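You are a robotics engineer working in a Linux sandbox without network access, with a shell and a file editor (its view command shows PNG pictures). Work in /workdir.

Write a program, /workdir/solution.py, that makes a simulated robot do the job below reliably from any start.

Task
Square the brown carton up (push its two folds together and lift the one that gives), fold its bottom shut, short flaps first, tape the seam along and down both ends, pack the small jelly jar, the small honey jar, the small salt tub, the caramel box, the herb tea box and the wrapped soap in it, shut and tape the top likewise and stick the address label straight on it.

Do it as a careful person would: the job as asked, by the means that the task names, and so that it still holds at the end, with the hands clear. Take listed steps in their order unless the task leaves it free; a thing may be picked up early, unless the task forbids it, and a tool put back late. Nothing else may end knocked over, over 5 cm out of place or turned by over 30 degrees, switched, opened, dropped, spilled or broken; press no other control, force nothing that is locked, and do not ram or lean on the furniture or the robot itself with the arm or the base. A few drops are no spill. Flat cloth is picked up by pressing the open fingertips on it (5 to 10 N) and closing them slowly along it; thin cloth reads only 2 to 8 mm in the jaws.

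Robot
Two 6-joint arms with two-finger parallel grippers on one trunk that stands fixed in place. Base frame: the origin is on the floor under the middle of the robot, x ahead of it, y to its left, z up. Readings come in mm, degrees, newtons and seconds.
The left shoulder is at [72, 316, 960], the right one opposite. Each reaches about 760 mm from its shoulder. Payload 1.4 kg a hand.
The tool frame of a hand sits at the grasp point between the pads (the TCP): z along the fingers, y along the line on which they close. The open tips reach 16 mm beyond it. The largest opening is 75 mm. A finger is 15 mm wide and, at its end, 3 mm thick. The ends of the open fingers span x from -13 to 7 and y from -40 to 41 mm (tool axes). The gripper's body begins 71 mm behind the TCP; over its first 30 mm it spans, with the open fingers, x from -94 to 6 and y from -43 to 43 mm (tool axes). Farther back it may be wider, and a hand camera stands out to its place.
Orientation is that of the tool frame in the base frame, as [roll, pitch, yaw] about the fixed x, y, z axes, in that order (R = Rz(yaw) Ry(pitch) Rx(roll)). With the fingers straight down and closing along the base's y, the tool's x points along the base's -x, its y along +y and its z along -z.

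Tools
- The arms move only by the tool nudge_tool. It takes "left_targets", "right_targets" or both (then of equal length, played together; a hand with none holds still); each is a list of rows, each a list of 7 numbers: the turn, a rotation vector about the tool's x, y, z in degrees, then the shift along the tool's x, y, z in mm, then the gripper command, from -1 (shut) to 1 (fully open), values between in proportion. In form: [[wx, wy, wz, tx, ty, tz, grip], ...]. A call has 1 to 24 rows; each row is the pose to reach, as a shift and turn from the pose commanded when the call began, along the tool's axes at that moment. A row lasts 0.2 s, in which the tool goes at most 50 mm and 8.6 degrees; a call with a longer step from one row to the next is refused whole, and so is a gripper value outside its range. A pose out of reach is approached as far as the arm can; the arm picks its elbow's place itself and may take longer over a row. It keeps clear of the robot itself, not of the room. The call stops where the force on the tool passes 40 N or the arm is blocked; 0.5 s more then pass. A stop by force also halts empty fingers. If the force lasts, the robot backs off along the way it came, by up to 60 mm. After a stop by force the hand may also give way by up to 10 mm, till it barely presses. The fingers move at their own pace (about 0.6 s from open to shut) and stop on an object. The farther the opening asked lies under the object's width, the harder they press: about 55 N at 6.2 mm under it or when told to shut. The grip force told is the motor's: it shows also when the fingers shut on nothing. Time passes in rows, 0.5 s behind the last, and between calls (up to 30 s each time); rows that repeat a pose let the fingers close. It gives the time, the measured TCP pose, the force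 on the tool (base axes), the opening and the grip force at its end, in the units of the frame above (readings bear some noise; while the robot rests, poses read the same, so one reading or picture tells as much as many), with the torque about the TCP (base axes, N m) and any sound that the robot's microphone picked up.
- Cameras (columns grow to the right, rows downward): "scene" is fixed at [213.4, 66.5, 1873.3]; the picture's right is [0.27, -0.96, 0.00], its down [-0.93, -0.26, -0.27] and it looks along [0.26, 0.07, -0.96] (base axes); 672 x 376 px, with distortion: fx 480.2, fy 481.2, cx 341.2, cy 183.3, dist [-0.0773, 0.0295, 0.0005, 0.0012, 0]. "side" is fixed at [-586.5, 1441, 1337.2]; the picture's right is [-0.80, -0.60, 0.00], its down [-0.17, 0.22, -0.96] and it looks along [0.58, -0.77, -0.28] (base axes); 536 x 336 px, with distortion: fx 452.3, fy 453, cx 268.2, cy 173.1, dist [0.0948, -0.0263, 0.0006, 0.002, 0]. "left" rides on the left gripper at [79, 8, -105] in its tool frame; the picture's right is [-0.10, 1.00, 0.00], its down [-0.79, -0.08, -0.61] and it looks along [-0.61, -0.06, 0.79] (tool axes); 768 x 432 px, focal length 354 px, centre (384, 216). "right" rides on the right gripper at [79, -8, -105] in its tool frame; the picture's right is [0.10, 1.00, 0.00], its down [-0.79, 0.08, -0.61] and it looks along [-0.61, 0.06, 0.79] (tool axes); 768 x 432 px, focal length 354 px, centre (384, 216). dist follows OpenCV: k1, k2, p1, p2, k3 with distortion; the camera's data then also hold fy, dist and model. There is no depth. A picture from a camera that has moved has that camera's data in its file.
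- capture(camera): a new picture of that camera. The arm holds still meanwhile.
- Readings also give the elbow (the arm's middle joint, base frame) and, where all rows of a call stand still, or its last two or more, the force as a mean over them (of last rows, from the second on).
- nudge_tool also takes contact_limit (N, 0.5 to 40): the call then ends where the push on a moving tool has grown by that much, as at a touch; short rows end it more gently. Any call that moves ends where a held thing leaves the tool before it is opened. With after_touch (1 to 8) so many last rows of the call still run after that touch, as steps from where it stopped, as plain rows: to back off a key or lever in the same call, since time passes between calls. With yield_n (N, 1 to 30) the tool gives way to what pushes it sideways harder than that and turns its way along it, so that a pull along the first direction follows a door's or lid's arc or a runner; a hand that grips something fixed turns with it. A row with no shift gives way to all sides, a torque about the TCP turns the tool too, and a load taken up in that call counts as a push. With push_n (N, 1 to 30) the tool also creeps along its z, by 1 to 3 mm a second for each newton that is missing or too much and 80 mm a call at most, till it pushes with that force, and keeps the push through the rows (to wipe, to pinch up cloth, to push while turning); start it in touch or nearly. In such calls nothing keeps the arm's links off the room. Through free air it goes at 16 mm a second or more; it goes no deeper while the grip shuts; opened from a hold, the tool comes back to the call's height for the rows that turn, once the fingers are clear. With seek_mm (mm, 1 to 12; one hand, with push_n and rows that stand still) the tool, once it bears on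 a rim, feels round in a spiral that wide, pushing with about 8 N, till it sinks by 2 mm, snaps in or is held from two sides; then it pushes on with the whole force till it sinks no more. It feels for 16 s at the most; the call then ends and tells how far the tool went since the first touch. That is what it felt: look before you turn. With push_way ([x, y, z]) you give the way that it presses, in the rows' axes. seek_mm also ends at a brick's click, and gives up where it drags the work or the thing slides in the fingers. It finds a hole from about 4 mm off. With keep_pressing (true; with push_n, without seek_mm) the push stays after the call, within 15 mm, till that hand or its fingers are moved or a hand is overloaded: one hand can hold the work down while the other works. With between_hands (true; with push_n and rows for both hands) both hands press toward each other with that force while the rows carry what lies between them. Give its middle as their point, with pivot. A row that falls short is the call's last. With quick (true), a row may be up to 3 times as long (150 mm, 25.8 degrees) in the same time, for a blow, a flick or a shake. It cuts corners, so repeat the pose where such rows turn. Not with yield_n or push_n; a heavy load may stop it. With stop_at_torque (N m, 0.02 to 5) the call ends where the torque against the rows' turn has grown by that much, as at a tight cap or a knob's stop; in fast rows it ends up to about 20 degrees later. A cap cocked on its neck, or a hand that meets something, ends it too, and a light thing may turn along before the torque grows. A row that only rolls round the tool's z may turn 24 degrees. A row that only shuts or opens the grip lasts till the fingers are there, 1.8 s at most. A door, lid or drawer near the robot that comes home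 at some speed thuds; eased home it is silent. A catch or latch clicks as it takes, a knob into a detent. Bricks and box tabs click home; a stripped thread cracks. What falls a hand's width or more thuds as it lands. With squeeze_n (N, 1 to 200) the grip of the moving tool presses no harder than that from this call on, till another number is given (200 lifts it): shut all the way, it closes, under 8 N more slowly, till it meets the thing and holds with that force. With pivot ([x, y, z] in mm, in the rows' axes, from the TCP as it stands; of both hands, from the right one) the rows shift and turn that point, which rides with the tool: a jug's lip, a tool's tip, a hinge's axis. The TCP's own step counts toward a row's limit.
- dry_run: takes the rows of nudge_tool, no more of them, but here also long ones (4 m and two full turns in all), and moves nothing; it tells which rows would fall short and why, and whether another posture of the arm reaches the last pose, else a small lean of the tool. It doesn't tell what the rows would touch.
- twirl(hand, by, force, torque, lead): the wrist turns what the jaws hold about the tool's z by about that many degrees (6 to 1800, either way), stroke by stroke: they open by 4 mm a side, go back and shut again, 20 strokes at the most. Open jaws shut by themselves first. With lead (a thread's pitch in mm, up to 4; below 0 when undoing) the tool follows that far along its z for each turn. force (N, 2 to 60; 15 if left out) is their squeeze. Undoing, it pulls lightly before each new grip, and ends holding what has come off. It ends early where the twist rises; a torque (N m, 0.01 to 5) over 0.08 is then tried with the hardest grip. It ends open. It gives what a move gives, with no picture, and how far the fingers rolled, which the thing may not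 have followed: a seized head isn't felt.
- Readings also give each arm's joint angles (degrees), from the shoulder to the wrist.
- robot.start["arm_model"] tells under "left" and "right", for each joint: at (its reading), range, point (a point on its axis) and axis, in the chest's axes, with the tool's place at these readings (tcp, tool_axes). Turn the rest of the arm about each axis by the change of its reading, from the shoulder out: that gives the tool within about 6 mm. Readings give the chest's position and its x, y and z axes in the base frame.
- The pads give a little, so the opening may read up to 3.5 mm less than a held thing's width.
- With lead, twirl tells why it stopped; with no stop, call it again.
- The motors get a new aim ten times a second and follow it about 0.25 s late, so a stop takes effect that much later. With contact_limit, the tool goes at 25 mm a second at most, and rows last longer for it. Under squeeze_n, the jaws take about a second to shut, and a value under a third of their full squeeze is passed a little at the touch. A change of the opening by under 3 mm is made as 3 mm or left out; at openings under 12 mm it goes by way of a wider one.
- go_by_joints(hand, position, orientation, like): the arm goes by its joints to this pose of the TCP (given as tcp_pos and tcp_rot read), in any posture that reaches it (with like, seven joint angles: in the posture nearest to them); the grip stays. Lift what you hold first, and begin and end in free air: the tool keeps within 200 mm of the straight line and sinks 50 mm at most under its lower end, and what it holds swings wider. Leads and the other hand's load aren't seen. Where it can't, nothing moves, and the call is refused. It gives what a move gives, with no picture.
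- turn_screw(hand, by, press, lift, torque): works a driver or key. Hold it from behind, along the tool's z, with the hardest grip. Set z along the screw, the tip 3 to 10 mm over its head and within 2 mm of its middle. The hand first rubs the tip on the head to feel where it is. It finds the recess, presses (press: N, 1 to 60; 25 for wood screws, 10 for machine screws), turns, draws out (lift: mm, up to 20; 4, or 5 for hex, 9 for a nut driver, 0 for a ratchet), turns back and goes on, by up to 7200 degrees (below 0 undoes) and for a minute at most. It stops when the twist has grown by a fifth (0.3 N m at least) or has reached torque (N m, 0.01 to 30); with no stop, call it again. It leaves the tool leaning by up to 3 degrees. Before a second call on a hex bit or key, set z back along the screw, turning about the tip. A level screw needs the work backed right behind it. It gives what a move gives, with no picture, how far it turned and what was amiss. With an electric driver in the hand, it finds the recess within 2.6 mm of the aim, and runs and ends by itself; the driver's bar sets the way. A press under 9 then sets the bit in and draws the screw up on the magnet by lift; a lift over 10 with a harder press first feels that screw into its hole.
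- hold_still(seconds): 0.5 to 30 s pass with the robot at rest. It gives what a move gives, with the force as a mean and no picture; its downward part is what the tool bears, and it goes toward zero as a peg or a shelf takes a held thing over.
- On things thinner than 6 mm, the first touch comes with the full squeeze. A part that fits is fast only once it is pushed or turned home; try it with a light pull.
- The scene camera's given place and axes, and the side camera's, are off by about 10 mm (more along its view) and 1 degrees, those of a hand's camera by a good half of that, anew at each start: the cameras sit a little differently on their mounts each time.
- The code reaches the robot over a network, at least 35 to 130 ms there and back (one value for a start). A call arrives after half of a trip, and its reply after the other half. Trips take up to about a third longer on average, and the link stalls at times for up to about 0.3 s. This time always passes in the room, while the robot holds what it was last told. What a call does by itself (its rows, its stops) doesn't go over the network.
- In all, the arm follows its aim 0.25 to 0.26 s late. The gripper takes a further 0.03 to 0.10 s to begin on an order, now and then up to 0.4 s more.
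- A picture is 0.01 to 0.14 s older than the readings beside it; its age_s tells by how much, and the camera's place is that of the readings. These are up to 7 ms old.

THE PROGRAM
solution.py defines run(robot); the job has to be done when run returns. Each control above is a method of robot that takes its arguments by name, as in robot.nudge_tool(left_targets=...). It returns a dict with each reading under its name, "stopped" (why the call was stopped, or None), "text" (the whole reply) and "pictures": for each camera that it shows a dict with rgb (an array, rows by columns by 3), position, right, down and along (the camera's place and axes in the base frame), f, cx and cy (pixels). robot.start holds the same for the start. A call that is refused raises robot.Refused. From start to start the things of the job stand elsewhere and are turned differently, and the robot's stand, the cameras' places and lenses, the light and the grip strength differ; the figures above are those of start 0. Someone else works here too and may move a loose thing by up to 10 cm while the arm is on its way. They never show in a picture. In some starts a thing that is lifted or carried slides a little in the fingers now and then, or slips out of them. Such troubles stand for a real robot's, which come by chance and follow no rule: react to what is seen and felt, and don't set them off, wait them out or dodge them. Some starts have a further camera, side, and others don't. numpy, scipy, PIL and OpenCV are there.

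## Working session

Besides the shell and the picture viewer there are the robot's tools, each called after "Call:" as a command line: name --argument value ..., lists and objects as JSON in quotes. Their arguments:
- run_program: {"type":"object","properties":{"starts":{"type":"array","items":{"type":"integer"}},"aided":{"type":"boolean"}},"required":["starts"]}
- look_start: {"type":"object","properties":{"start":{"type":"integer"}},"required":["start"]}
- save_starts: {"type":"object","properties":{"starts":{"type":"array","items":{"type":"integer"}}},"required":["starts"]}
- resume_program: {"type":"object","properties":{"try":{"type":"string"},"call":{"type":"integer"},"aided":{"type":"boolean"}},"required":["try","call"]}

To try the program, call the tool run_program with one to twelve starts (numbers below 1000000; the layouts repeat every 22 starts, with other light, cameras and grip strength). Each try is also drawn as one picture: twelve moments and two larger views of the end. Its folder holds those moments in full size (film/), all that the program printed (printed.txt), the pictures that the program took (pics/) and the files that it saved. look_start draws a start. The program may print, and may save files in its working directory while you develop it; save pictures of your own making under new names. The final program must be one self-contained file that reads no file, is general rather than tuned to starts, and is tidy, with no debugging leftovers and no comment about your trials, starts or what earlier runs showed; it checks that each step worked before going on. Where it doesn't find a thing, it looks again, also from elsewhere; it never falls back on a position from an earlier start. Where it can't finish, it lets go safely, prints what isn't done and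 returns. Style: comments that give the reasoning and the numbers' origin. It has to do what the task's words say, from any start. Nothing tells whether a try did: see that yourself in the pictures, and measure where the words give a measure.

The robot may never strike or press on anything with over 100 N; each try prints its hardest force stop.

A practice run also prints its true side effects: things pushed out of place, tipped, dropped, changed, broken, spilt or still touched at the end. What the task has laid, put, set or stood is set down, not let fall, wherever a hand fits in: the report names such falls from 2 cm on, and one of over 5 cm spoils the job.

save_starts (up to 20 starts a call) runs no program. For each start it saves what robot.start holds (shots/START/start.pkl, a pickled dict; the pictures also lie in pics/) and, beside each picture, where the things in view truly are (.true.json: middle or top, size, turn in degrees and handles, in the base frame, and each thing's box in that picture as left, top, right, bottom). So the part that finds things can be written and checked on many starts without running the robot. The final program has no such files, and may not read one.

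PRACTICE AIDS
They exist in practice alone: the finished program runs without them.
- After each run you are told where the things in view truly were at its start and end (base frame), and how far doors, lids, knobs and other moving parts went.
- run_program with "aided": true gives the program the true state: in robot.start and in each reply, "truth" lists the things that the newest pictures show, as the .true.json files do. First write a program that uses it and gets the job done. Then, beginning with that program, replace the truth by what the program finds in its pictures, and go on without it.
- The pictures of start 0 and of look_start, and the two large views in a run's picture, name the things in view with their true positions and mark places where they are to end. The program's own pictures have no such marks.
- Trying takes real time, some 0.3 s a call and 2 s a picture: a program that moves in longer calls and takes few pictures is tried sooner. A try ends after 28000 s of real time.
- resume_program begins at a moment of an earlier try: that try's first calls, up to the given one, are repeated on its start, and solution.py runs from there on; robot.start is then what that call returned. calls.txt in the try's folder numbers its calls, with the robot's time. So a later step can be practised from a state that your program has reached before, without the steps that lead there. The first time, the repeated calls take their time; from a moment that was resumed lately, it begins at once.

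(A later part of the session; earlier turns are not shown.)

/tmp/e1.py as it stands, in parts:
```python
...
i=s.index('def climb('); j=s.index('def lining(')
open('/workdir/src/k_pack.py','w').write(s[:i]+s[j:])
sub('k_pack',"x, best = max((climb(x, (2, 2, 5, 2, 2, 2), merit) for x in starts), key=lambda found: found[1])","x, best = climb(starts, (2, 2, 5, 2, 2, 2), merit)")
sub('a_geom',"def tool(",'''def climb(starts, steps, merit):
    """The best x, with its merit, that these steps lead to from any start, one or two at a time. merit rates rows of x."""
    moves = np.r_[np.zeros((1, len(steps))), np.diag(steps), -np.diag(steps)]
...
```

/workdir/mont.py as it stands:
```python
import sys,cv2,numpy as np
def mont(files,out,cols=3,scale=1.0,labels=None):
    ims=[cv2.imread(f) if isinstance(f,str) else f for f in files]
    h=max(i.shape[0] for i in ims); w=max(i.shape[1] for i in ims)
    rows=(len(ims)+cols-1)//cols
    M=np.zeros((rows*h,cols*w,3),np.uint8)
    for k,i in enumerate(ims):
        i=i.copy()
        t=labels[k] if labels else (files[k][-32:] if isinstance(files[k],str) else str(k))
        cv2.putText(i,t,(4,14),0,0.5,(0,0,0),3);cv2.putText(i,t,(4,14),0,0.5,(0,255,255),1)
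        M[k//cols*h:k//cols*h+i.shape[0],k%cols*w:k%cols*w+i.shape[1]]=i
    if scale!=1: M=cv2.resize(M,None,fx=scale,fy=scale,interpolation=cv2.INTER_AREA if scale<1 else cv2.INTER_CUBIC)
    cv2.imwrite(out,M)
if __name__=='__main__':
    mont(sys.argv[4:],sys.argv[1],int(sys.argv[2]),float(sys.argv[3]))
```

View /workdir/v/tapes_124_0.png

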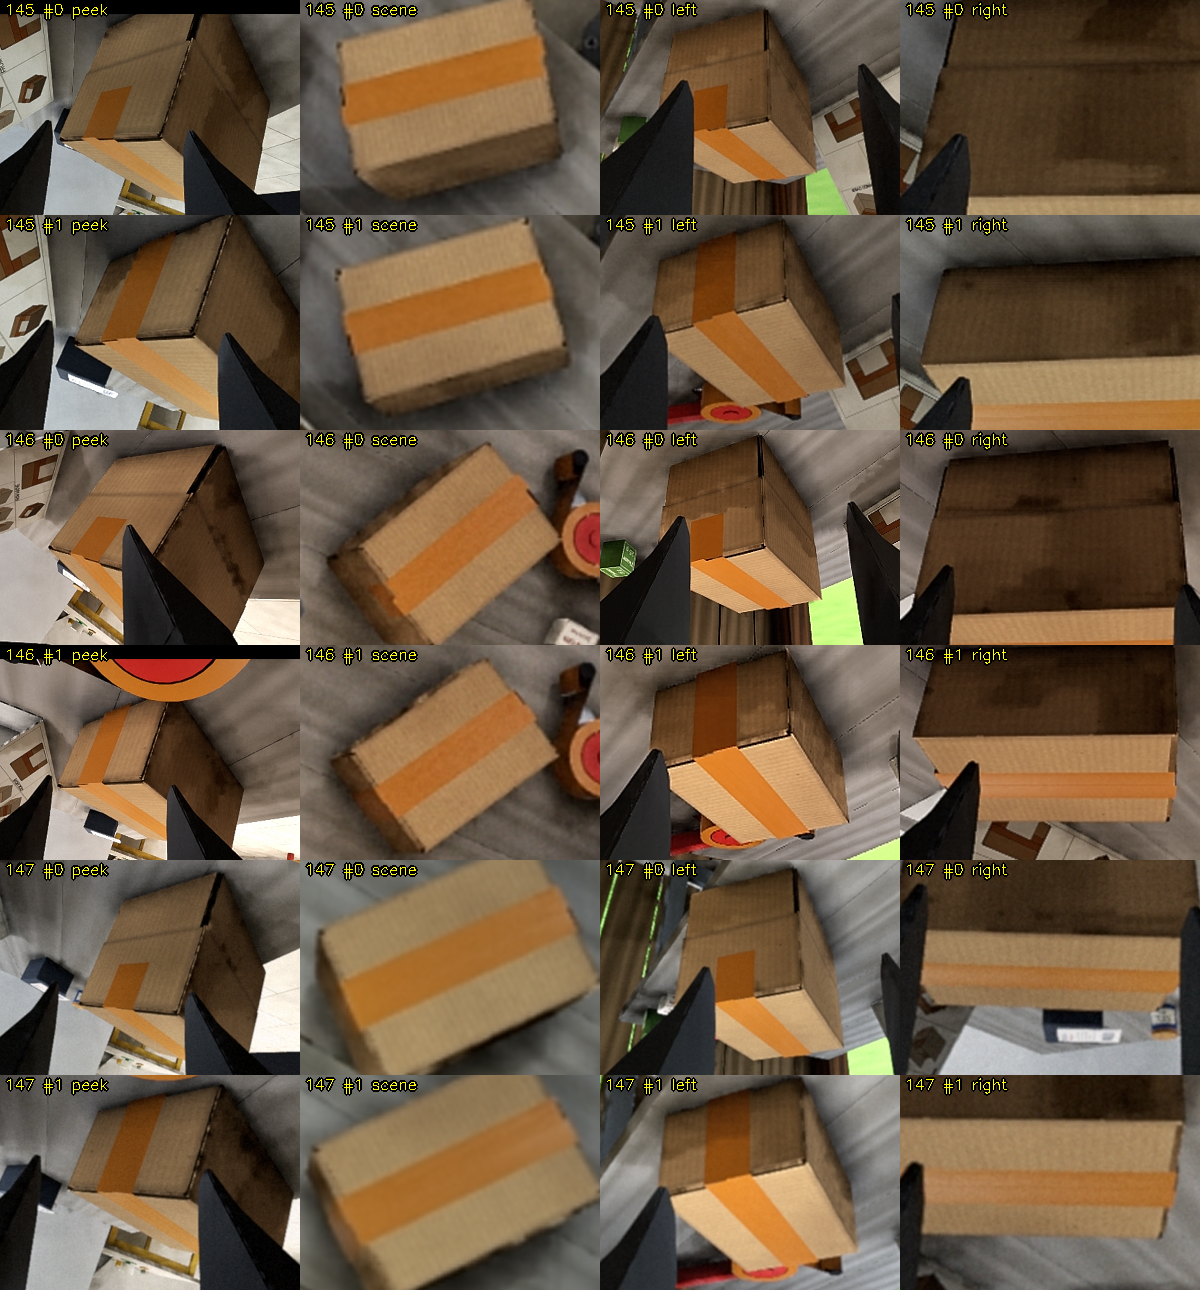

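View /workdir/v/tapes_124_1.png

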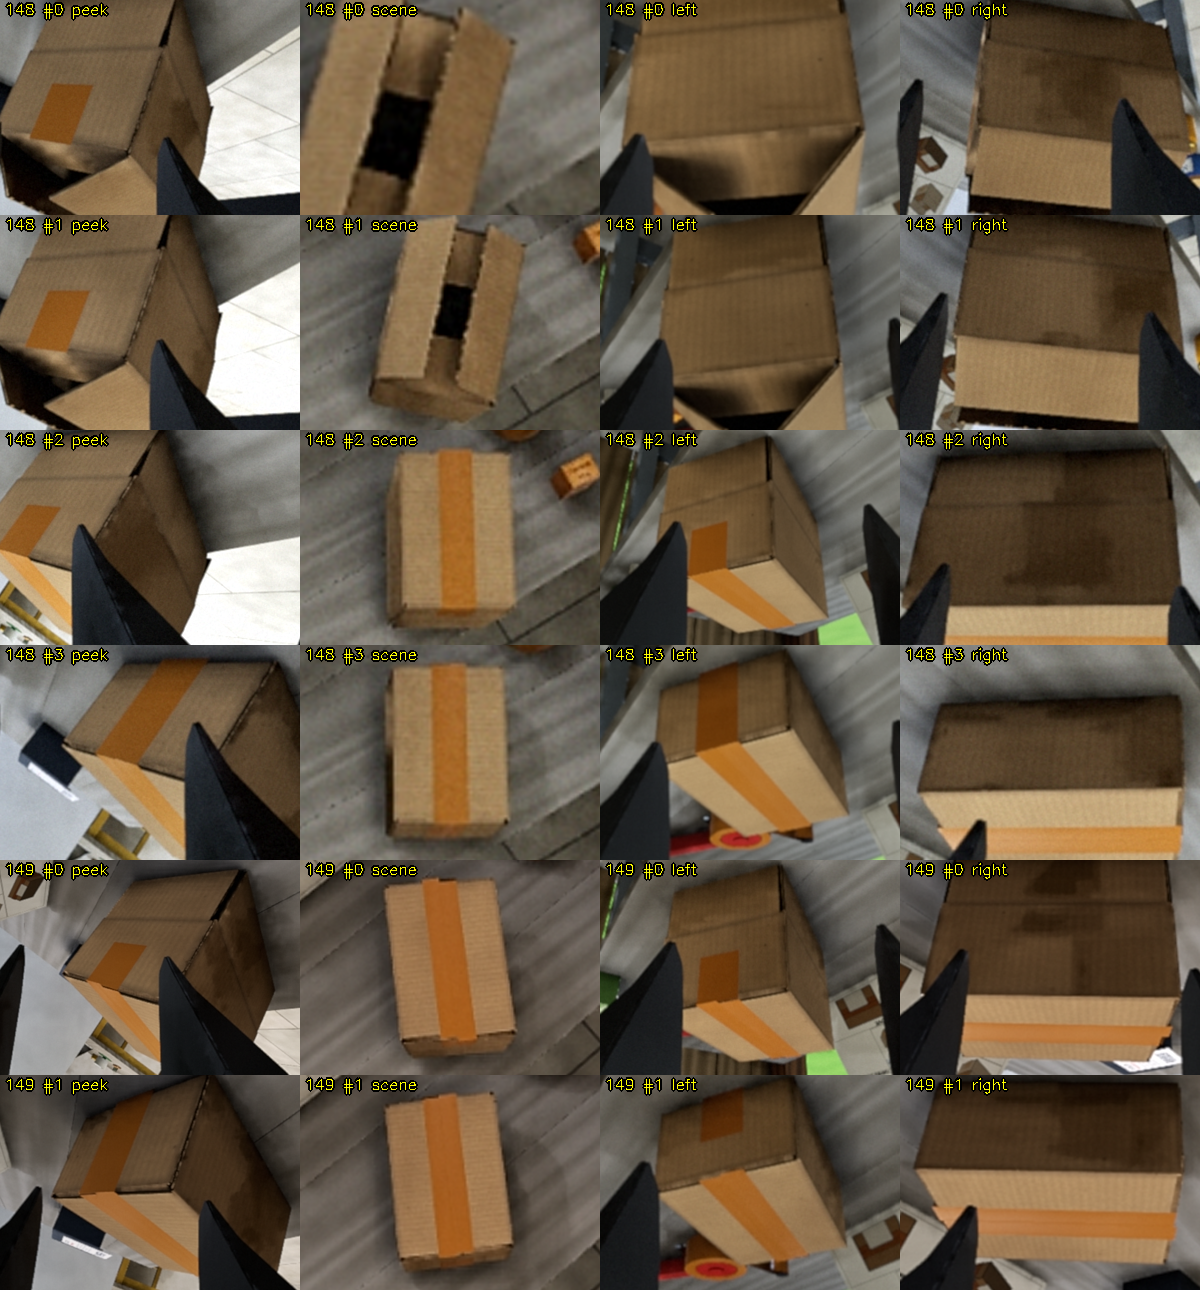

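View /workdir/v/tapes_124_2.png

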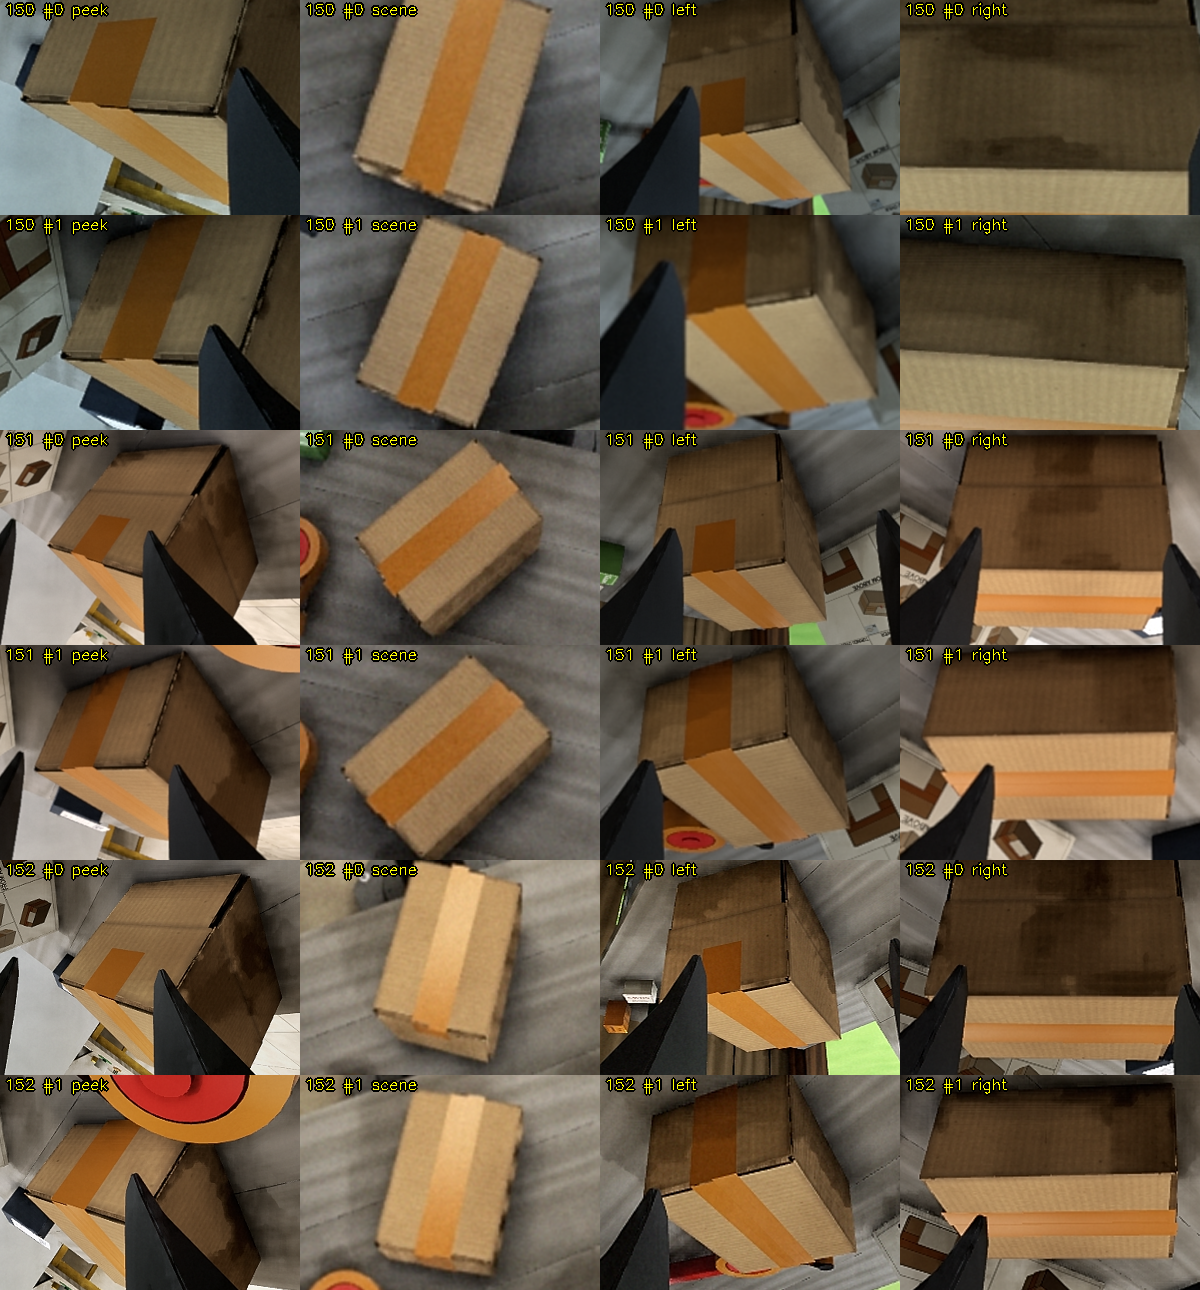

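View /workdir/v/tapes_124_3.png

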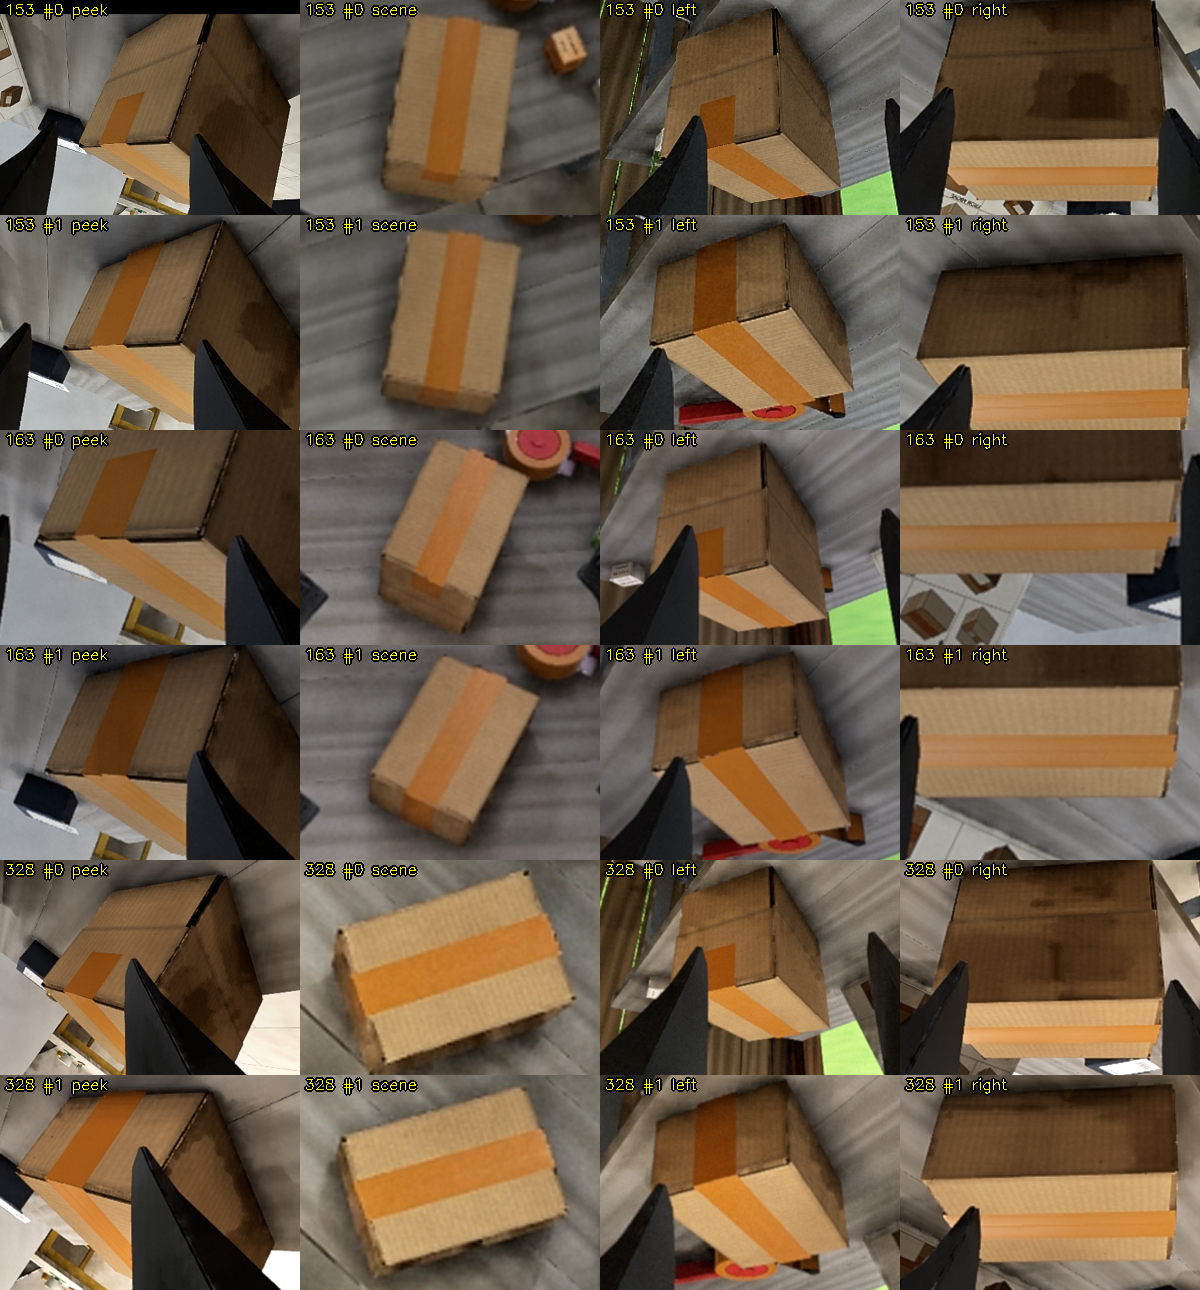

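View /workdir/v/tapes_124_4.png

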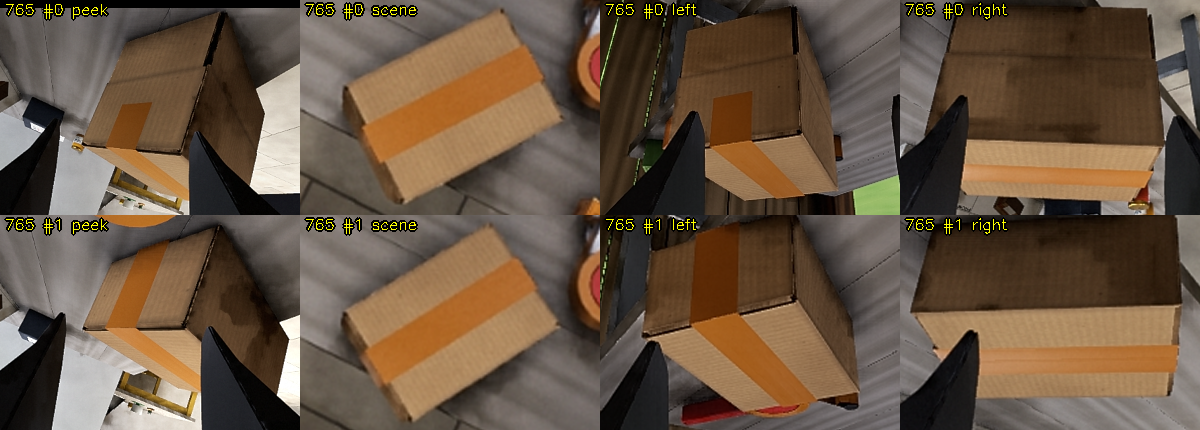

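```bash
cd /workdir; python3 mont.py v/s149.png 2 0.9 runs/124_start149/pics/546_scene.png runs/124_start149/pics/548_right.png runs/124_start149/pics/734_left.png runs/124_start149/pics/733_scene.png; cat dev/m.py; cat dev/hooks.py; cat dev/off.py
```

```text
def s_long(bot):
    fold_long(bot)
def s_home(bot):
    return_gun(bot); rest(bot)
def s_open(bot):
    square_up(bot)
DEV["rolllog"]=1
DSTEPS=[('survey',s_survey),('open',square_up),('stand',stand_on_flaps),
 ('fold',fold_short),('long',s_long),('seal',lambda b:seal(b,b.places['bottom'])),('turn',turn_over),('pack',pack),
 ('slide',lambda b:slide(b,b.places['folding top']-4*Z)),('fold2',fold_short),('long2',s_long),('seal2',lambda b:seal(b,b.places['top'])),('label',stick_label),('home',s_home)]
def run(robot): stages(robot,DSTEPS)
# ---------------- dev hooks (never in the final file) ----------------
import pickle,glob,sys,time,os,json,traceback
np.set_printoptions(precision=1,suppress=True,linewidth=200)
_log=open('log.txt','w',buffering=1) if os.path.basename(os.getcwd())[:3].isdigit() else sys.stdout
def LOG(*a): print(*a,file=_log)
DEV={'n':0,'truth':{},'tn':{},'pics':[]}
_call=Bot.call
def _c(self,name,**kw):
    r=_call(self,name,**kw); DEV['n']+=1
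    if name=='capture':
        for t in r.get('truth',[]): DEV['truth'][t['name']]=t; DEV['tn'][t['name']]=DEV['n']
        DEV['pics'].append(dict(n=DEV['n'],cam=kw['camera'],pic={k:v for k,v in r['pictures'][kw['camera']].items() if k!='rgb'},r=dict({k:v for k,v in self.reading.items() if k not in('pictures','text','arm_model')},truth=r.get('truth',[])),
            arms={a.name:{k:(np.copy(getattr(a,k)) if k in('lag','error') else getattr(a,k)) for k in('lag','error','load','push','held')} for a in self.arms},scene_error=self.scene_error.copy(),stage=DEV.get('stage'),things=[(type(t).__name__,t.name,getattr(t,'state',None),None if t.x is None else np.copy(t.x)) for t in self.things]))
    if name=='go_by_joints': a=getattr(self,kw['hand']); LOG('      anchored',((a.joints()-a.goal)/STICTION).round(1),round(r['clock']))
    ex=[l for l in r['text'].split('\n') if any(w in l for w in('heard','leant','out of reach','slip','left the'))]
    if ex and ex[0].endswith('heard: rip') and not r.get('stopped'): LOG('   r rip')
    elif r.get('stopped') or ex: LOG('   !',DEV['n'],r.get('stopped') or '',' '.join(ex).replace('out of reach, approached as far as the arm can','')[:150])
    return r
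Bot.call=_c
def _who():
    f=sys._getframe(2); o=[]
    while f and len(o)<2:
        if f.f_code.co_name not in('move','move_both','creep','play','_p','<listcomp>','<dictcomp>','<lambda>'): o.append(f'{f.f_code.co_name}')
        f=f.f_back
    return '<'.join(o)
_play=Bot.play
QUIET=('guide','swing')
def _p(self,plans,**kw):
    clear={a:self.clearance(a,np.array([r[0] for r in pl]),(pl[-1][1]+1)*37.5,self.room+[b for t in self.things if t.x is not None and t.name in('instruction board','label') for b in t.blocks()],True).min() for a,pl in plans.items()}
    ok=_play(self,plans,**kw)
    if _who().startswith('go<'):
        for a in plans:
            d=(a.joints()-a.goal)/STICTION
            if abs(d).max()>2.5: LOG('      dq',d.round(1))
    if _who().split('<')[0] not in QUIET: LOG(f"#{DEV['n']} t{self.reading['clock']:.0f} {_who()}",*[f"| {a.name[0]} {a.at(TIP).round().astype(int)} e{(a.pose()[0]-a.aim[0]).round().astype(int)} f{a.felt(a.push[1] if a.push is not None else TIP).round(1)} g{a.gap:.0f}"+(f' CLEAR{clear[a]:.0f}' if clear[a]<5 else '') for a in plans])
    elif DEV.get('rolllog',0):
        R=self.right; M=rot(Z,self.carton.x[2]); LOG('   r',DEV['n'],roller(self).round(),'e',((R.at(ROLLER_IN_HAND)-R.aim[0]-R.aim[1]@ROLLER_IN_HAND)@M).round(),'p',(R.pushing@M).round(),'L',((self.left.at(TIP)-self.carton.top)@M).round())
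    return ok
Bot.play=_p
NAMES={'herb tea box':'herb tea box','jelly jar':'small jelly jar','salt tub':'small salt tub','caramel box':'caramel box','honey jar':'small honey jar','soap':'wrapped soap','label':'address label','tape gun':'red tape gun'}
def err(t,T):
    u=T.get(NAMES.get(t.name))
    if t.name=='flat carton' and 'brown carton' in T: u=T['brown carton']; return t.x-np.r_[(V(*u['centre'])+toward(u['yaw'])*75)[:2],u['yaw']]
    if u is None or t.x is None: return None
    if t.name=='tape gun': return np.r_[t.x[:2]-u['handles'][0][:2],wrap(t.x[2]-u['yaw'])]
    if t.name=='label': return np.r_[t.x[:2]-u['centre'][:2],wrap(t.x[2]-u['yaw']-90)]
    return np.r_[t.x[:2]-u['centre'][:2],0 if t.round else wrap(t.x[2]-u['yaw'],90 if 'tea' in t.name else 180)]
def ctruth(fresh=3):
    T={k:t for k,t in DEV['truth'].items() if DEV['tn'][k]>DEV['n']-fresh}; o=''
    for k in ('brown carton','brown carton inside'):
        if k in T: t=T[k]; o+=f" {k[6:7]}{k[13:15]} {[int(v) for v in t.get('centre',t.get('top'))]} yaw {t.get('yaw')} tilt {t.get('tilt')};"
    for k,t in sorted(T.items(),key=lambda kt:kt[0].split()[::-1]):
        if 'now' in t: o+=' '+''.join(w[0] for w in k.split()[2:4])+f"={t['now']:.0f}"
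    return o
def st(bot,cam='scene'): bot.call('capture',camera=cam); LOG('      TRUE',ctruth(1))
def save(bot,name):
    robot,bot.robot,r=bot.robot,None,bot.reading; bot.reading=None
    pickle.dump((DEV['n'],r['clock'],r['left_tcp_pos'],r['right_tcp_pos'],DEV['truth']),open(f'ck_{name}.key','wb'))
    arms=[{k:v for k,v in a.__dict__.items() if k!='bot'} for a in bot.arms]
    def flat(v):
        if isinstance(v,Thing): return ('THING',id(v),type(v).__name__,{k:(('FN',x.__name__) if callable(x) else x) for k,x in v.__dict__.items()})
        if isinstance(v,Arm): return ('ARM',v.name)
        return [flat(x) for x in v] if isinstance(v,list) else v
    pickle.dump((arms,{k:flat(v) for k,v in bot.__dict__.items() if k not in('left','right','arms','robot','reading')}),open(f'ck_{name}.pkl','wb'))
    bot.robot,bot.reading=robot,r; LOG(f'CKPT {name} call {DEV["n"]} t {r["clock"]:.0f}')
def load(bot,f):
    arms,rest_=pickle.load(open(f,'rb')); made={}
    for a,d in zip(bot.arms,arms): a.__dict__.update(d)
    def un(v):
        if isinstance(v,tuple) and len(v) and isinstance(v[0],str):
            if v[0]=='FN': return globals()[v[1]]
            if v[0]=='ARM': return getattr(bot,v[1])
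            if v[0]=='THING':
                if v[1] not in made: t=made[v[1]]=object.__new__(globals()[v[2]]); t.__dict__.update({k:un(x) for k,x in v[3].items()})
                return made[v[1]]
        return [un(x) for x in v] if isinstance(v,list) else v
    bot.__dict__.update({k:un(v) for k,v in rest_.items()})
    for t in getattr(bot,'items',[]): t.hold=0.75*t.size[2]
    if not bot.greys: bot.greys={k:[V(95,90,86)] for k in('left','right','scene')}
def restore(bot):
    r=bot.reading
    if r['clock']<1: return None
    for f in sorted(sorted(glob.glob('/workdir/runs/*/ck_*.key'))[::-1],key=lambda f:round(abs(pickle.load(open(f,'rb'))[1]-r['clock']),1)):
        n,c,l,rr,T=pickle.load(open(f,'rb'))
        if abs(c-r['clock'])<1.5 and norm(V(*l)-r['left_tcp_pos'])<1 and norm(V(*rr)-r['right_tcp_pos'])<1:
            load(bot,f[:-3]+'pkl'); DEV['n']=n; DEV['truth']=T; DEV['tn']={k:-99 for k in T}; LOG('restored',f); return os.path.basename(f)[3:-4]
    raise Exception('no checkpoint')
def stages(robot,steps):
    bot=Bot(robot); at=restore(bot)
    try:
        for name,f in steps:
            if at and name!=at: continue
            at=None; DEV['stage']=name; save(bot,name); f(bot)
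        save(bot,'end'); print('DONE',round(bot.reading['clock']))
    except Exception as e:
        LOG('FAILED',DEV['stage'],traceback.format_exc()[-900:] if not isinstance(e,Failed) else e); print('FAILED',DEV['stage'],repr(e)[:200])
    pickle.dump(DEV['pics'],open('pics.pkl','wb'))
def report(bot):
    for t in bot.things:
        e=err(t,DEV['truth']); LOG('   ',t.name,None if t.x is None else t.x.round(),'err',e,round(t.support,2),t.found)

_follow=follow
def follow(bot,thing,*cams):
    t0=time.process_time(); d=_follow(bot,thing,*cams)
    LOG(f'    saw {thing.name} {thing.x.round()} moved {d:.0f} sup {thing.support:.2f}/{thing.found} cpu {time.process_time()-t0:.1f} err',err(thing,DEV['truth']),ctruth(len(cams)) if isinstance(thing,Carton) else ''); return d
_glance=glance
def glance(bot,*cams):
    x=bot.carton.x; ok=_glance(bot,*cams); t=bot.carton; LOG(f'    glance {t.x.round()} moved {norm(t.x[:2]-x[:2]):.0f} sup {t.support:.2f}/{t.found}',ctruth(len(cams))); return ok
def s_survey(bot):
    survey(bot,look_round(bot)); report(bot); LOG('fence',bot.fence,'edge',bot.edge,bot.scene_error)
def gt(bot):
    bot.call('capture',camera='scene'); g=DEV['truth'].get('red tape gun'); c=bot.carton; _,a,n,_=c.placed(c.x); M=np.c_[a,n,Z]
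    LOG('      roller',((bot.right.at(ROLLER_IN_HAND)-c.top)@M).round(),'f',(bot.right.felt(ROLLER_IN_HAND)@M).round(),'gun',groller(g,c,M) if DEV['tn'].get('red tape gun')==DEV['n'] else '',ctruth(1).split('cin')[-1][:62])

def groller(g,c,M):
    h=V(*g['handles'][0]); d=unit(V(*g['centre'])-h); w=unit(np.cross(d@M*V(1,0,1)@M.T,Z)); w=M[:,1]*1.0
    u=rot(w,11)@d; v=rot(w,-90)@u
    return 'true',((h+235*u-33*v-c.top)@M).round().tolist(),g['tilt']

def tt(bot,step):
    if not DEV.get('turnlog'): return
    L,R=bot.arms; m=local(bot.carton.x,V(step[0],0,step[1])); M=rot(Z,bot.carton.x[2])
    bot.call('capture',camera='scene'); T=DEV['truth']; t=T.get('brown carton',{}); u=T.get('brown carton inside',{}); d=(V(*u['top'])-V(*t['centre']))@M
    LOG([int(v) for v in step],'L',((L.at(TIP)-m)@M).round(),'R',((R.at(PAD)-m)@M).round(),'wall',((V(*t['centre'])-m)@M).round() if DEV['tn']['brown carton']==DEV['n'] else '',round(np.degrees(np.arctan2(d[0],d[2]))) if DEV['tn']['brown carton inside']==DEV['n'] else '')

def it(bot):
    if not hasattr(bot.robot,'capture'): return
    bot.call('capture',camera='scene'); T=DEV['truth']; u=T.get('brown carton inside'); M=rot(Z,bot.carton.x[2])
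    LOG('      ITEMS cin',u['top'],*[f"{k[:5]}{((V(*t['centre'])-u['top'])@M).round().astype(int)} t{t.get('tilt')}" for k,n in NAMES.items() for t in [T.get(n)] if t and DEV['tn'][n]==DEV['n'] and norm(V(*t['centre'])-u['top'])<170])

def lt(bot,*cams):
    if not hasattr(bot.robot,'capture'): return
    for c in cams or ('scene',): bot.call('capture',camera=c)
    T=DEV['truth']; t=T['address label']; c=bot.carton; M=rot(Z,c.x[2]); LOG('      LABEL',DEV['n']-DEV['tn']['address label'],t['centre'],((V(*t['centre'])-c.top)@M).round(),round(wrap(t['yaw']+90-T.get('brown carton',{'yaw':0})['yaw'],180)),t['tilt'],t['foot_top_z'],bot.heard); bot.heard=''

def _finit(self,*a): Exception.__init__(self,*a); LOG('   ! Failed:',*a)
Failed.__init__=_finit
"""offline harness"""
import glob,pickle,sys,os,time,json
exec('\n'.join(open(f).read() for f in sorted(glob.glob('/workdir/src/*.py'))+['/workdir/dev/hooks.py']))
sys.path.insert(0,'/workdir'); from mont import mont
class Fake: pass
def blank():
    r=Fake(); r.start=pickle.load(open('/workdir/shots/17/start.pkl','rb')); return Bot(r)
def folder(run,s): return f'/workdir/runs/{int(run):03d}_start{s}'
def state(run,s,ck):
    b=blank(); load(b,f'{folder(run,s)}/ck_{ck}.pkl'); return b
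def pictures(run,s,pick=lambda L:True,raw=False,b=None):
    """views as the program had them; raw: without calibration"""
    d=folder(run,s); b=b or blank(); views=[]; T={}
    Ls=pickle.load(open(d+'/pics.pkl','rb')); files=sorted(glob.glob(d+'/pics/*.png'))[-len(Ls):]
    for L,file in zip(Ls,files):
        assert L['cam'] in file
        if not pick(L): continue
        b.reading=L['r']
        for a in b.arms:
            a.__dict__.update({k:v for k,v in L['arms'][a.name].items() if k!='error'})
            if not raw: a.error[:]=L['arms'][a.name]['error']; a.recalibrate()
        if not raw: b.scene_error[:]=L['scene_error']
        v=View(dict(L['pic'],rgb=cv2.imread(file)[:,:,::-1].copy()),b,getattr(b,L['cam'],None)); v.L=L; views.append(v)
        T.update({t['name']:t for t in L['r'].get('truth',[])})
    return b,views,T
def draw(v,things,others=()):
    im=np.clip(v.rgb*120,0,255).astype(np.uint8)[:,:,::-1].copy(); im[v.hidden>0]=im[v.hidden>0]//2+V(60,0,0).astype(np.uint8)
    for t in things:
        if t.x is None: continue
        rows,h=outline(v,t,others)
        if len(rows):
            o,d=find_edges(v.map(t.colour),h,rows,3)
            for r,o,d in zip(rows,o,d): cv2.circle(im,tuple(np.rint(r[3:5]).astype(int).tolist()),1,(0,255,0) if d>.2 and abs(o)<2 else (0,0,255),-1)
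    return im[::-1,::-1].copy() if v.arm else im
class Sim:
    """ideal stand-in: arms go where told; for catching bugs and clearances"""
    def __init__(s,b): s.b=b; s.t=0
    def reading(s):
        r=dict(s.b.reading); r.update(clock=s.t,stopped=None,text='')
        for a in s.b.arms:
            p,R,_=forward(a.side,a.goal); r[a.name+'_tcp_pos']=p; r[a.name+'_tcp_rot']=Rotation.from_matrix(R).as_euler('xyz',degrees=True)
            g=(a.grip+1)*37.5; r[a.name+'_finger_gap']=g if g>1 else s.width(a)
        return r
    def width(s,a):
        p,R=a.aim
        if a.held is not None and len(a.held)==1: return s.w
        if a.side==1 and (a.held is not None or norm(s.b.gun.p-p)<70): return 23
        for t in s.b.items:
            if norm(t.p+Z*45-p)<35: s.w=width_in(t,R)-1; return s.w
        return 3 if DEV.get('flap',1) else 0
    def nudge_tool(s,**k): s.b.heard+='rip'; s.t+=.5+.2*len(k.get('left_targets') or k['right_targets']); return s.reading()
    def go_by_joints(s,**k): return s.reading()
    def hold_still(s,seconds): s.t+=seconds; return s.reading()
def dry(b,*fs,verbose=0):
    global follow,st,gt,LOG,glance,recognise,it,lt,bare
    glance=it=lt=lambda *a:True; bare=lambda b:0
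    def recognise(bot,c,*o,**k): watch(bot,*bot.arms); bot.things[0]=bot.carton=c; c.x[3]=91; return []
    b.robot=Sim(b); b.reading=b.robot.reading(); st=gt=lambda *a:None
    def follow(bot,t,*c):
        return 0
    out=[]; mins={}
    def play(self,plans,**kw):
        n=max(map(len,plans.values())); Q={a:np.array([r[0] for r in pl+pl[-1:]*(n-len(pl))]) for a,pl in plans.items()}
        for a,pl in plans.items():
            q=Q[a]; M=np.minimum(q-Q_LO,Q_HI-q); M[:,2]=np.minimum(M[:,2],q[:,2]-FORE_BEND-20); m=M.min(); j=M.min(0).argmin()+1
            mid,rad=a.balls(q,(pl[-1][1]+1)*37.5); o=self.other(a); om,orad=o.balls(Q.get(o,o.goal[None]))
            D={'table':mid[...,2]-TABLE,'mount':block_distance(mid,self.room[0]),'fence':block_distance(mid,self.room[1]),'arm':(norm(mid[:,:,None]-om[:,None])-orad).min(-1)}
            for t in self.things:
                if t is self.carton and not DEV.get('carton') or t is self.gun and norm(t.p-a.aim[0])<190 or isinstance(t,Item) and norm(t.p-a.aim[0])<170 and abs(a.aim[1][2,1])<.05 and (a.grip>-1 or a.held is not None): continue
                D[t.name[:5]]=distance(mid,t.blocks())
            c=(99,'')
            for k,d in D.items():
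                d=d-rad; d[:,FINGER_ENDS]=99
                if k=='table' and a.held is not None: d[:,HAND_BALLS:HAND_BALLS+len(a.held)]=99
                c=min(c,(d.min(),f'{k}{d.min(0).argmin()}'))
            who=_who(); k=who.split('<')[-1] if who.startswith(('go<','lift<')) else who.split('<')[0]; k=k+a.name[0].upper()
            e=mins.get(k,((99,0),(99,''))); mins[k]=min(e[0],(m,j)),min(e[1],c)
            if who.startswith('drag'): DEV['dragged']=1
        return _p(self,plans,**kw)
    Bot.play=play; LOG=print if verbose else (lambda *a:None); DEV['dragged']=0
    try:
        for f in fs: f(b)
    except Failed as e: print('FAILED',e)
    print(f't{b.robot.t:.0f}',' '.join(f'{k}:'+f'J{j}={m:.0f} '*int(m<4)+f'{w}={c:.0f}'*int(c<3) for k,((m,j),(c,w)) in mins.items() if m<4 or c<3))
```

View /workdir/v/s149.png

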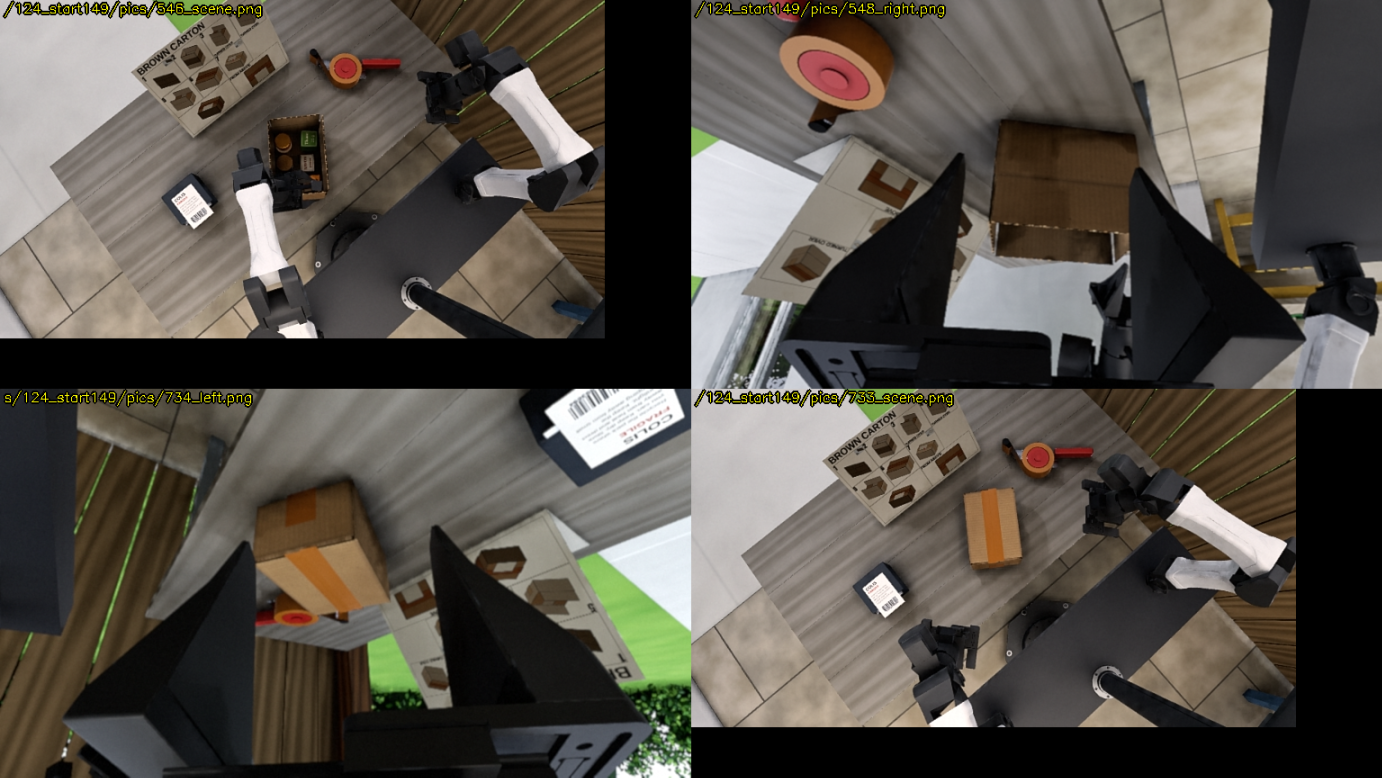

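```bash
cd /workdir
for r in 114 115 117 122; do echo $r $(ls runs/${r}_start*/pics/*.png 2>/dev/null | wc -l) $(ls runs/${r}_start*/pics.pkl | wc -l); done; grep -h "   tape " runs/122_start*/log.txt runs/117_start*/log.txt | awk '{print $(NF-1), $NF}' | tr '\n' ';'; echo
grep -n "^def recognise" -A32 src/*.py | cut -d- -f3- | head -60; grep -n "^def watch" -A22 src/*.py | cut -d- -f3-; grep -n "^def follow" -A36 src/*.py | cut -d- -f3-
python3 - <<'E'
import cv2,numpy as np
a=cv2.imread('/workdir/runs/124_start149/pics/733_scene.png')[160:215,285:375]; a=cv2.resize(a,None,fx=6,fy=6,interpolation=cv2.INTER_NEAREST)
b=cv2.imread('/workdir/runs/124_start153/pics/380_right.png'); c=cv2.imread('/workdir/runs/124_start145/pics/373_right.png')
f=lambda i: cv2.resize(i[90:255,320:520],None,fx=2,fy=2,interpolation=cv2.INTER_CUBIC)
cv2.imwrite('/workdir/v/z.png',np.hstack([a,f(b),f(c)]))
E
```

```text
114 2296 12
115 2288 12
117 2196 12
122 2412 12
0.8 704;27 14;0.84 753;24 29;25 25;0.82 749;26 23;25 26;0.84 891;22 27;23 27;0.83 700;25 -100;23 26;0.79 727;25 25;27 22;0.82 723;28 10;25 26;0.86 429;21 27;22 26;0.81 686;26 23;25 24;0.8 718;24 26;23 26;0.83 735;0 1;23 0;23 12;24 24;0.82 695;22 23;23 25;0.83 873;25 -100;24 26;0.8 576;0.83 638;26 22;25 25;0.84 750;25 14;23 24;0.81 572;24 27;23 24;0.83 693;20 19;18 24;0.81 716;23 20;22 23;0.83 701;24 23;24 26;0.84 830;0 1;25 23;24 26;0.8 702;0.81 860;23 24;23 25;0.84 680;0 1;25 27;22 28;
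src/e_survey.py:151:def recognise(bot, *cartons):
    """Looks which of these ways the carton stands, each with its likely place, the expected one first. Gives the pictures."""
    watch(bot, *bot.arms)
    views = [bot.look(camera) for camera in (None, *bot.arms)]

    def merit(carton):
        bot.things[0] = bot.carton = carton
        return locate(bot, views, carton, carton.x) * carton.support

    merits = [merit(cartons[0])]
    if merits[0] < 0.75:
        merits += [merit(carton) - 0.05 for carton in cartons[1:]]
    bot.things[0] = bot.carton = cartons[np.argmax(merits)]
    LOG('    recognise', bot.carton.state, np.round(merits, 2).tolist(), bot.carton.x.round())  #D
    if max(merits) <= 0:
        look_for(bot, bot.carton, views, bot.arms)
    return views


def hover(bot, thing, poses, also=(), within=20):
    """Takes hands to their poses(), which depend on where the thing is, and looks from there until it has stayed put.

    poses() gives {arm: (place, tool axes, grip, the point of the tool)}.
    """
    settled = False
    for _ in range(5):
        for arm, (*pose, point) in poses().items():
            bot.go(arm, *pose, point=point)
        before = thing.x
        if settled or follow(bot, thing, None, *poses(), *also) < within:
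            return
        settled = norm(thing.x[:2] - before[:2]) < 10  # it is there, but only to be made out from farther off
    raise Failed(f'the {thing.name} does not stay in its place')
src/e_survey.py:91:def watch(bot, *arms, where=WATCH):
    """Takes the hands to where they see the work."""
    for arm in arms:
        if norm(arm.aim[0] - posture(arm, where)[0]) > 5:
            bot.go(arm, *posture(arm, where), 1)


def look_for(bot, thing, views, arms):
    """Searches for a thing with more and more pictures from these arms: for what is carried, on the whole table."""
    for pair in ((WATCH, WATCH), (WIDE, NEAR), (WIDE_FAR, FAR), (SIDEWAYS, ACROSS)):
        for arm in arms:
            bot.go(arm, *posture(arm, pair[arm is bot.right]), 1)
        views = views + [bot.look(camera) for camera in (None, *arms)]
        if locate(bot, views, thing, None if isinstance(thing, (Item, Gun)) else thing.x, 230):
            return
    raise Failed(f'the {thing.name} is not to be seen')


def find_lost(bot, arm, thing):
    """Looks for what has slipped out of the hand: from above where that was, then on the whole table."""
    below = (arm.aim[0] if arm.lost_at is None else arm.lost_at) * LEVEL + Z * TABLE
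    arm.load = arm.held = arm.lost_at = None
    above = below + Z * (distance(below, bot.carton.blocks()) < 120) * 100 + Z * 190
src/e_survey.py:121:def follow(bot, thing, *cameras):
    """Finds a thing afresh, as it may have been moved, and tells how far.

    A camera is an arm, or None for the scene. If the arms had to go and look for it, the answer is infinite.
    """
    before = thing.x
    views = [bot.look(camera) for camera in cameras]
    if not thing.confirm(views, bot.things, before[:3]) or thing.support < 0.57:
        thing.x = before
        views += [bot.look(camera) for camera in (None, *bot.arms) if camera not in cameras]
        if not locate(bot, views, thing, before):
            look_for(bot, thing, [], [arm for arm in cameras if arm])
            return np.inf
    return norm(thing.x[:2] - before[:2])


def glance(bot, *cameras):
    """Follows the carton while a hand partly hides it, and tells whether it could.

    With so little outline a fit may settle beside the truth, so it is begun from several poses.
    """
    carton, before, views, fits = bot.carton, bot.carton.x, [bot.look(camera) for camera in cameras], []
    for shift in np.r_[[0 * X], np.diag((14, 14, 9)), -np.diag((14, 14, 9))]:
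        carton.x = before
        fits.append((carton.confirm(views, bot.things, before[:3] + rot(Z, before[2]) @ shift), carton.support, carton.x))
    good, carton.support, x = max(fits, key=lambda found: found[:2])
    carton.x = x if good else before
    return good


def recognise(bot, *cartons):
    """Looks which of these ways the carton stands, each with its likely place, the expected one first. Gives the pictures."""
    watch(bot, *bot.arms)
    views = [bot.look(camera) for camera in (None, *bot.arms)]

    def merit(carton):
        bot.things[0] = bot.carton = carton
```

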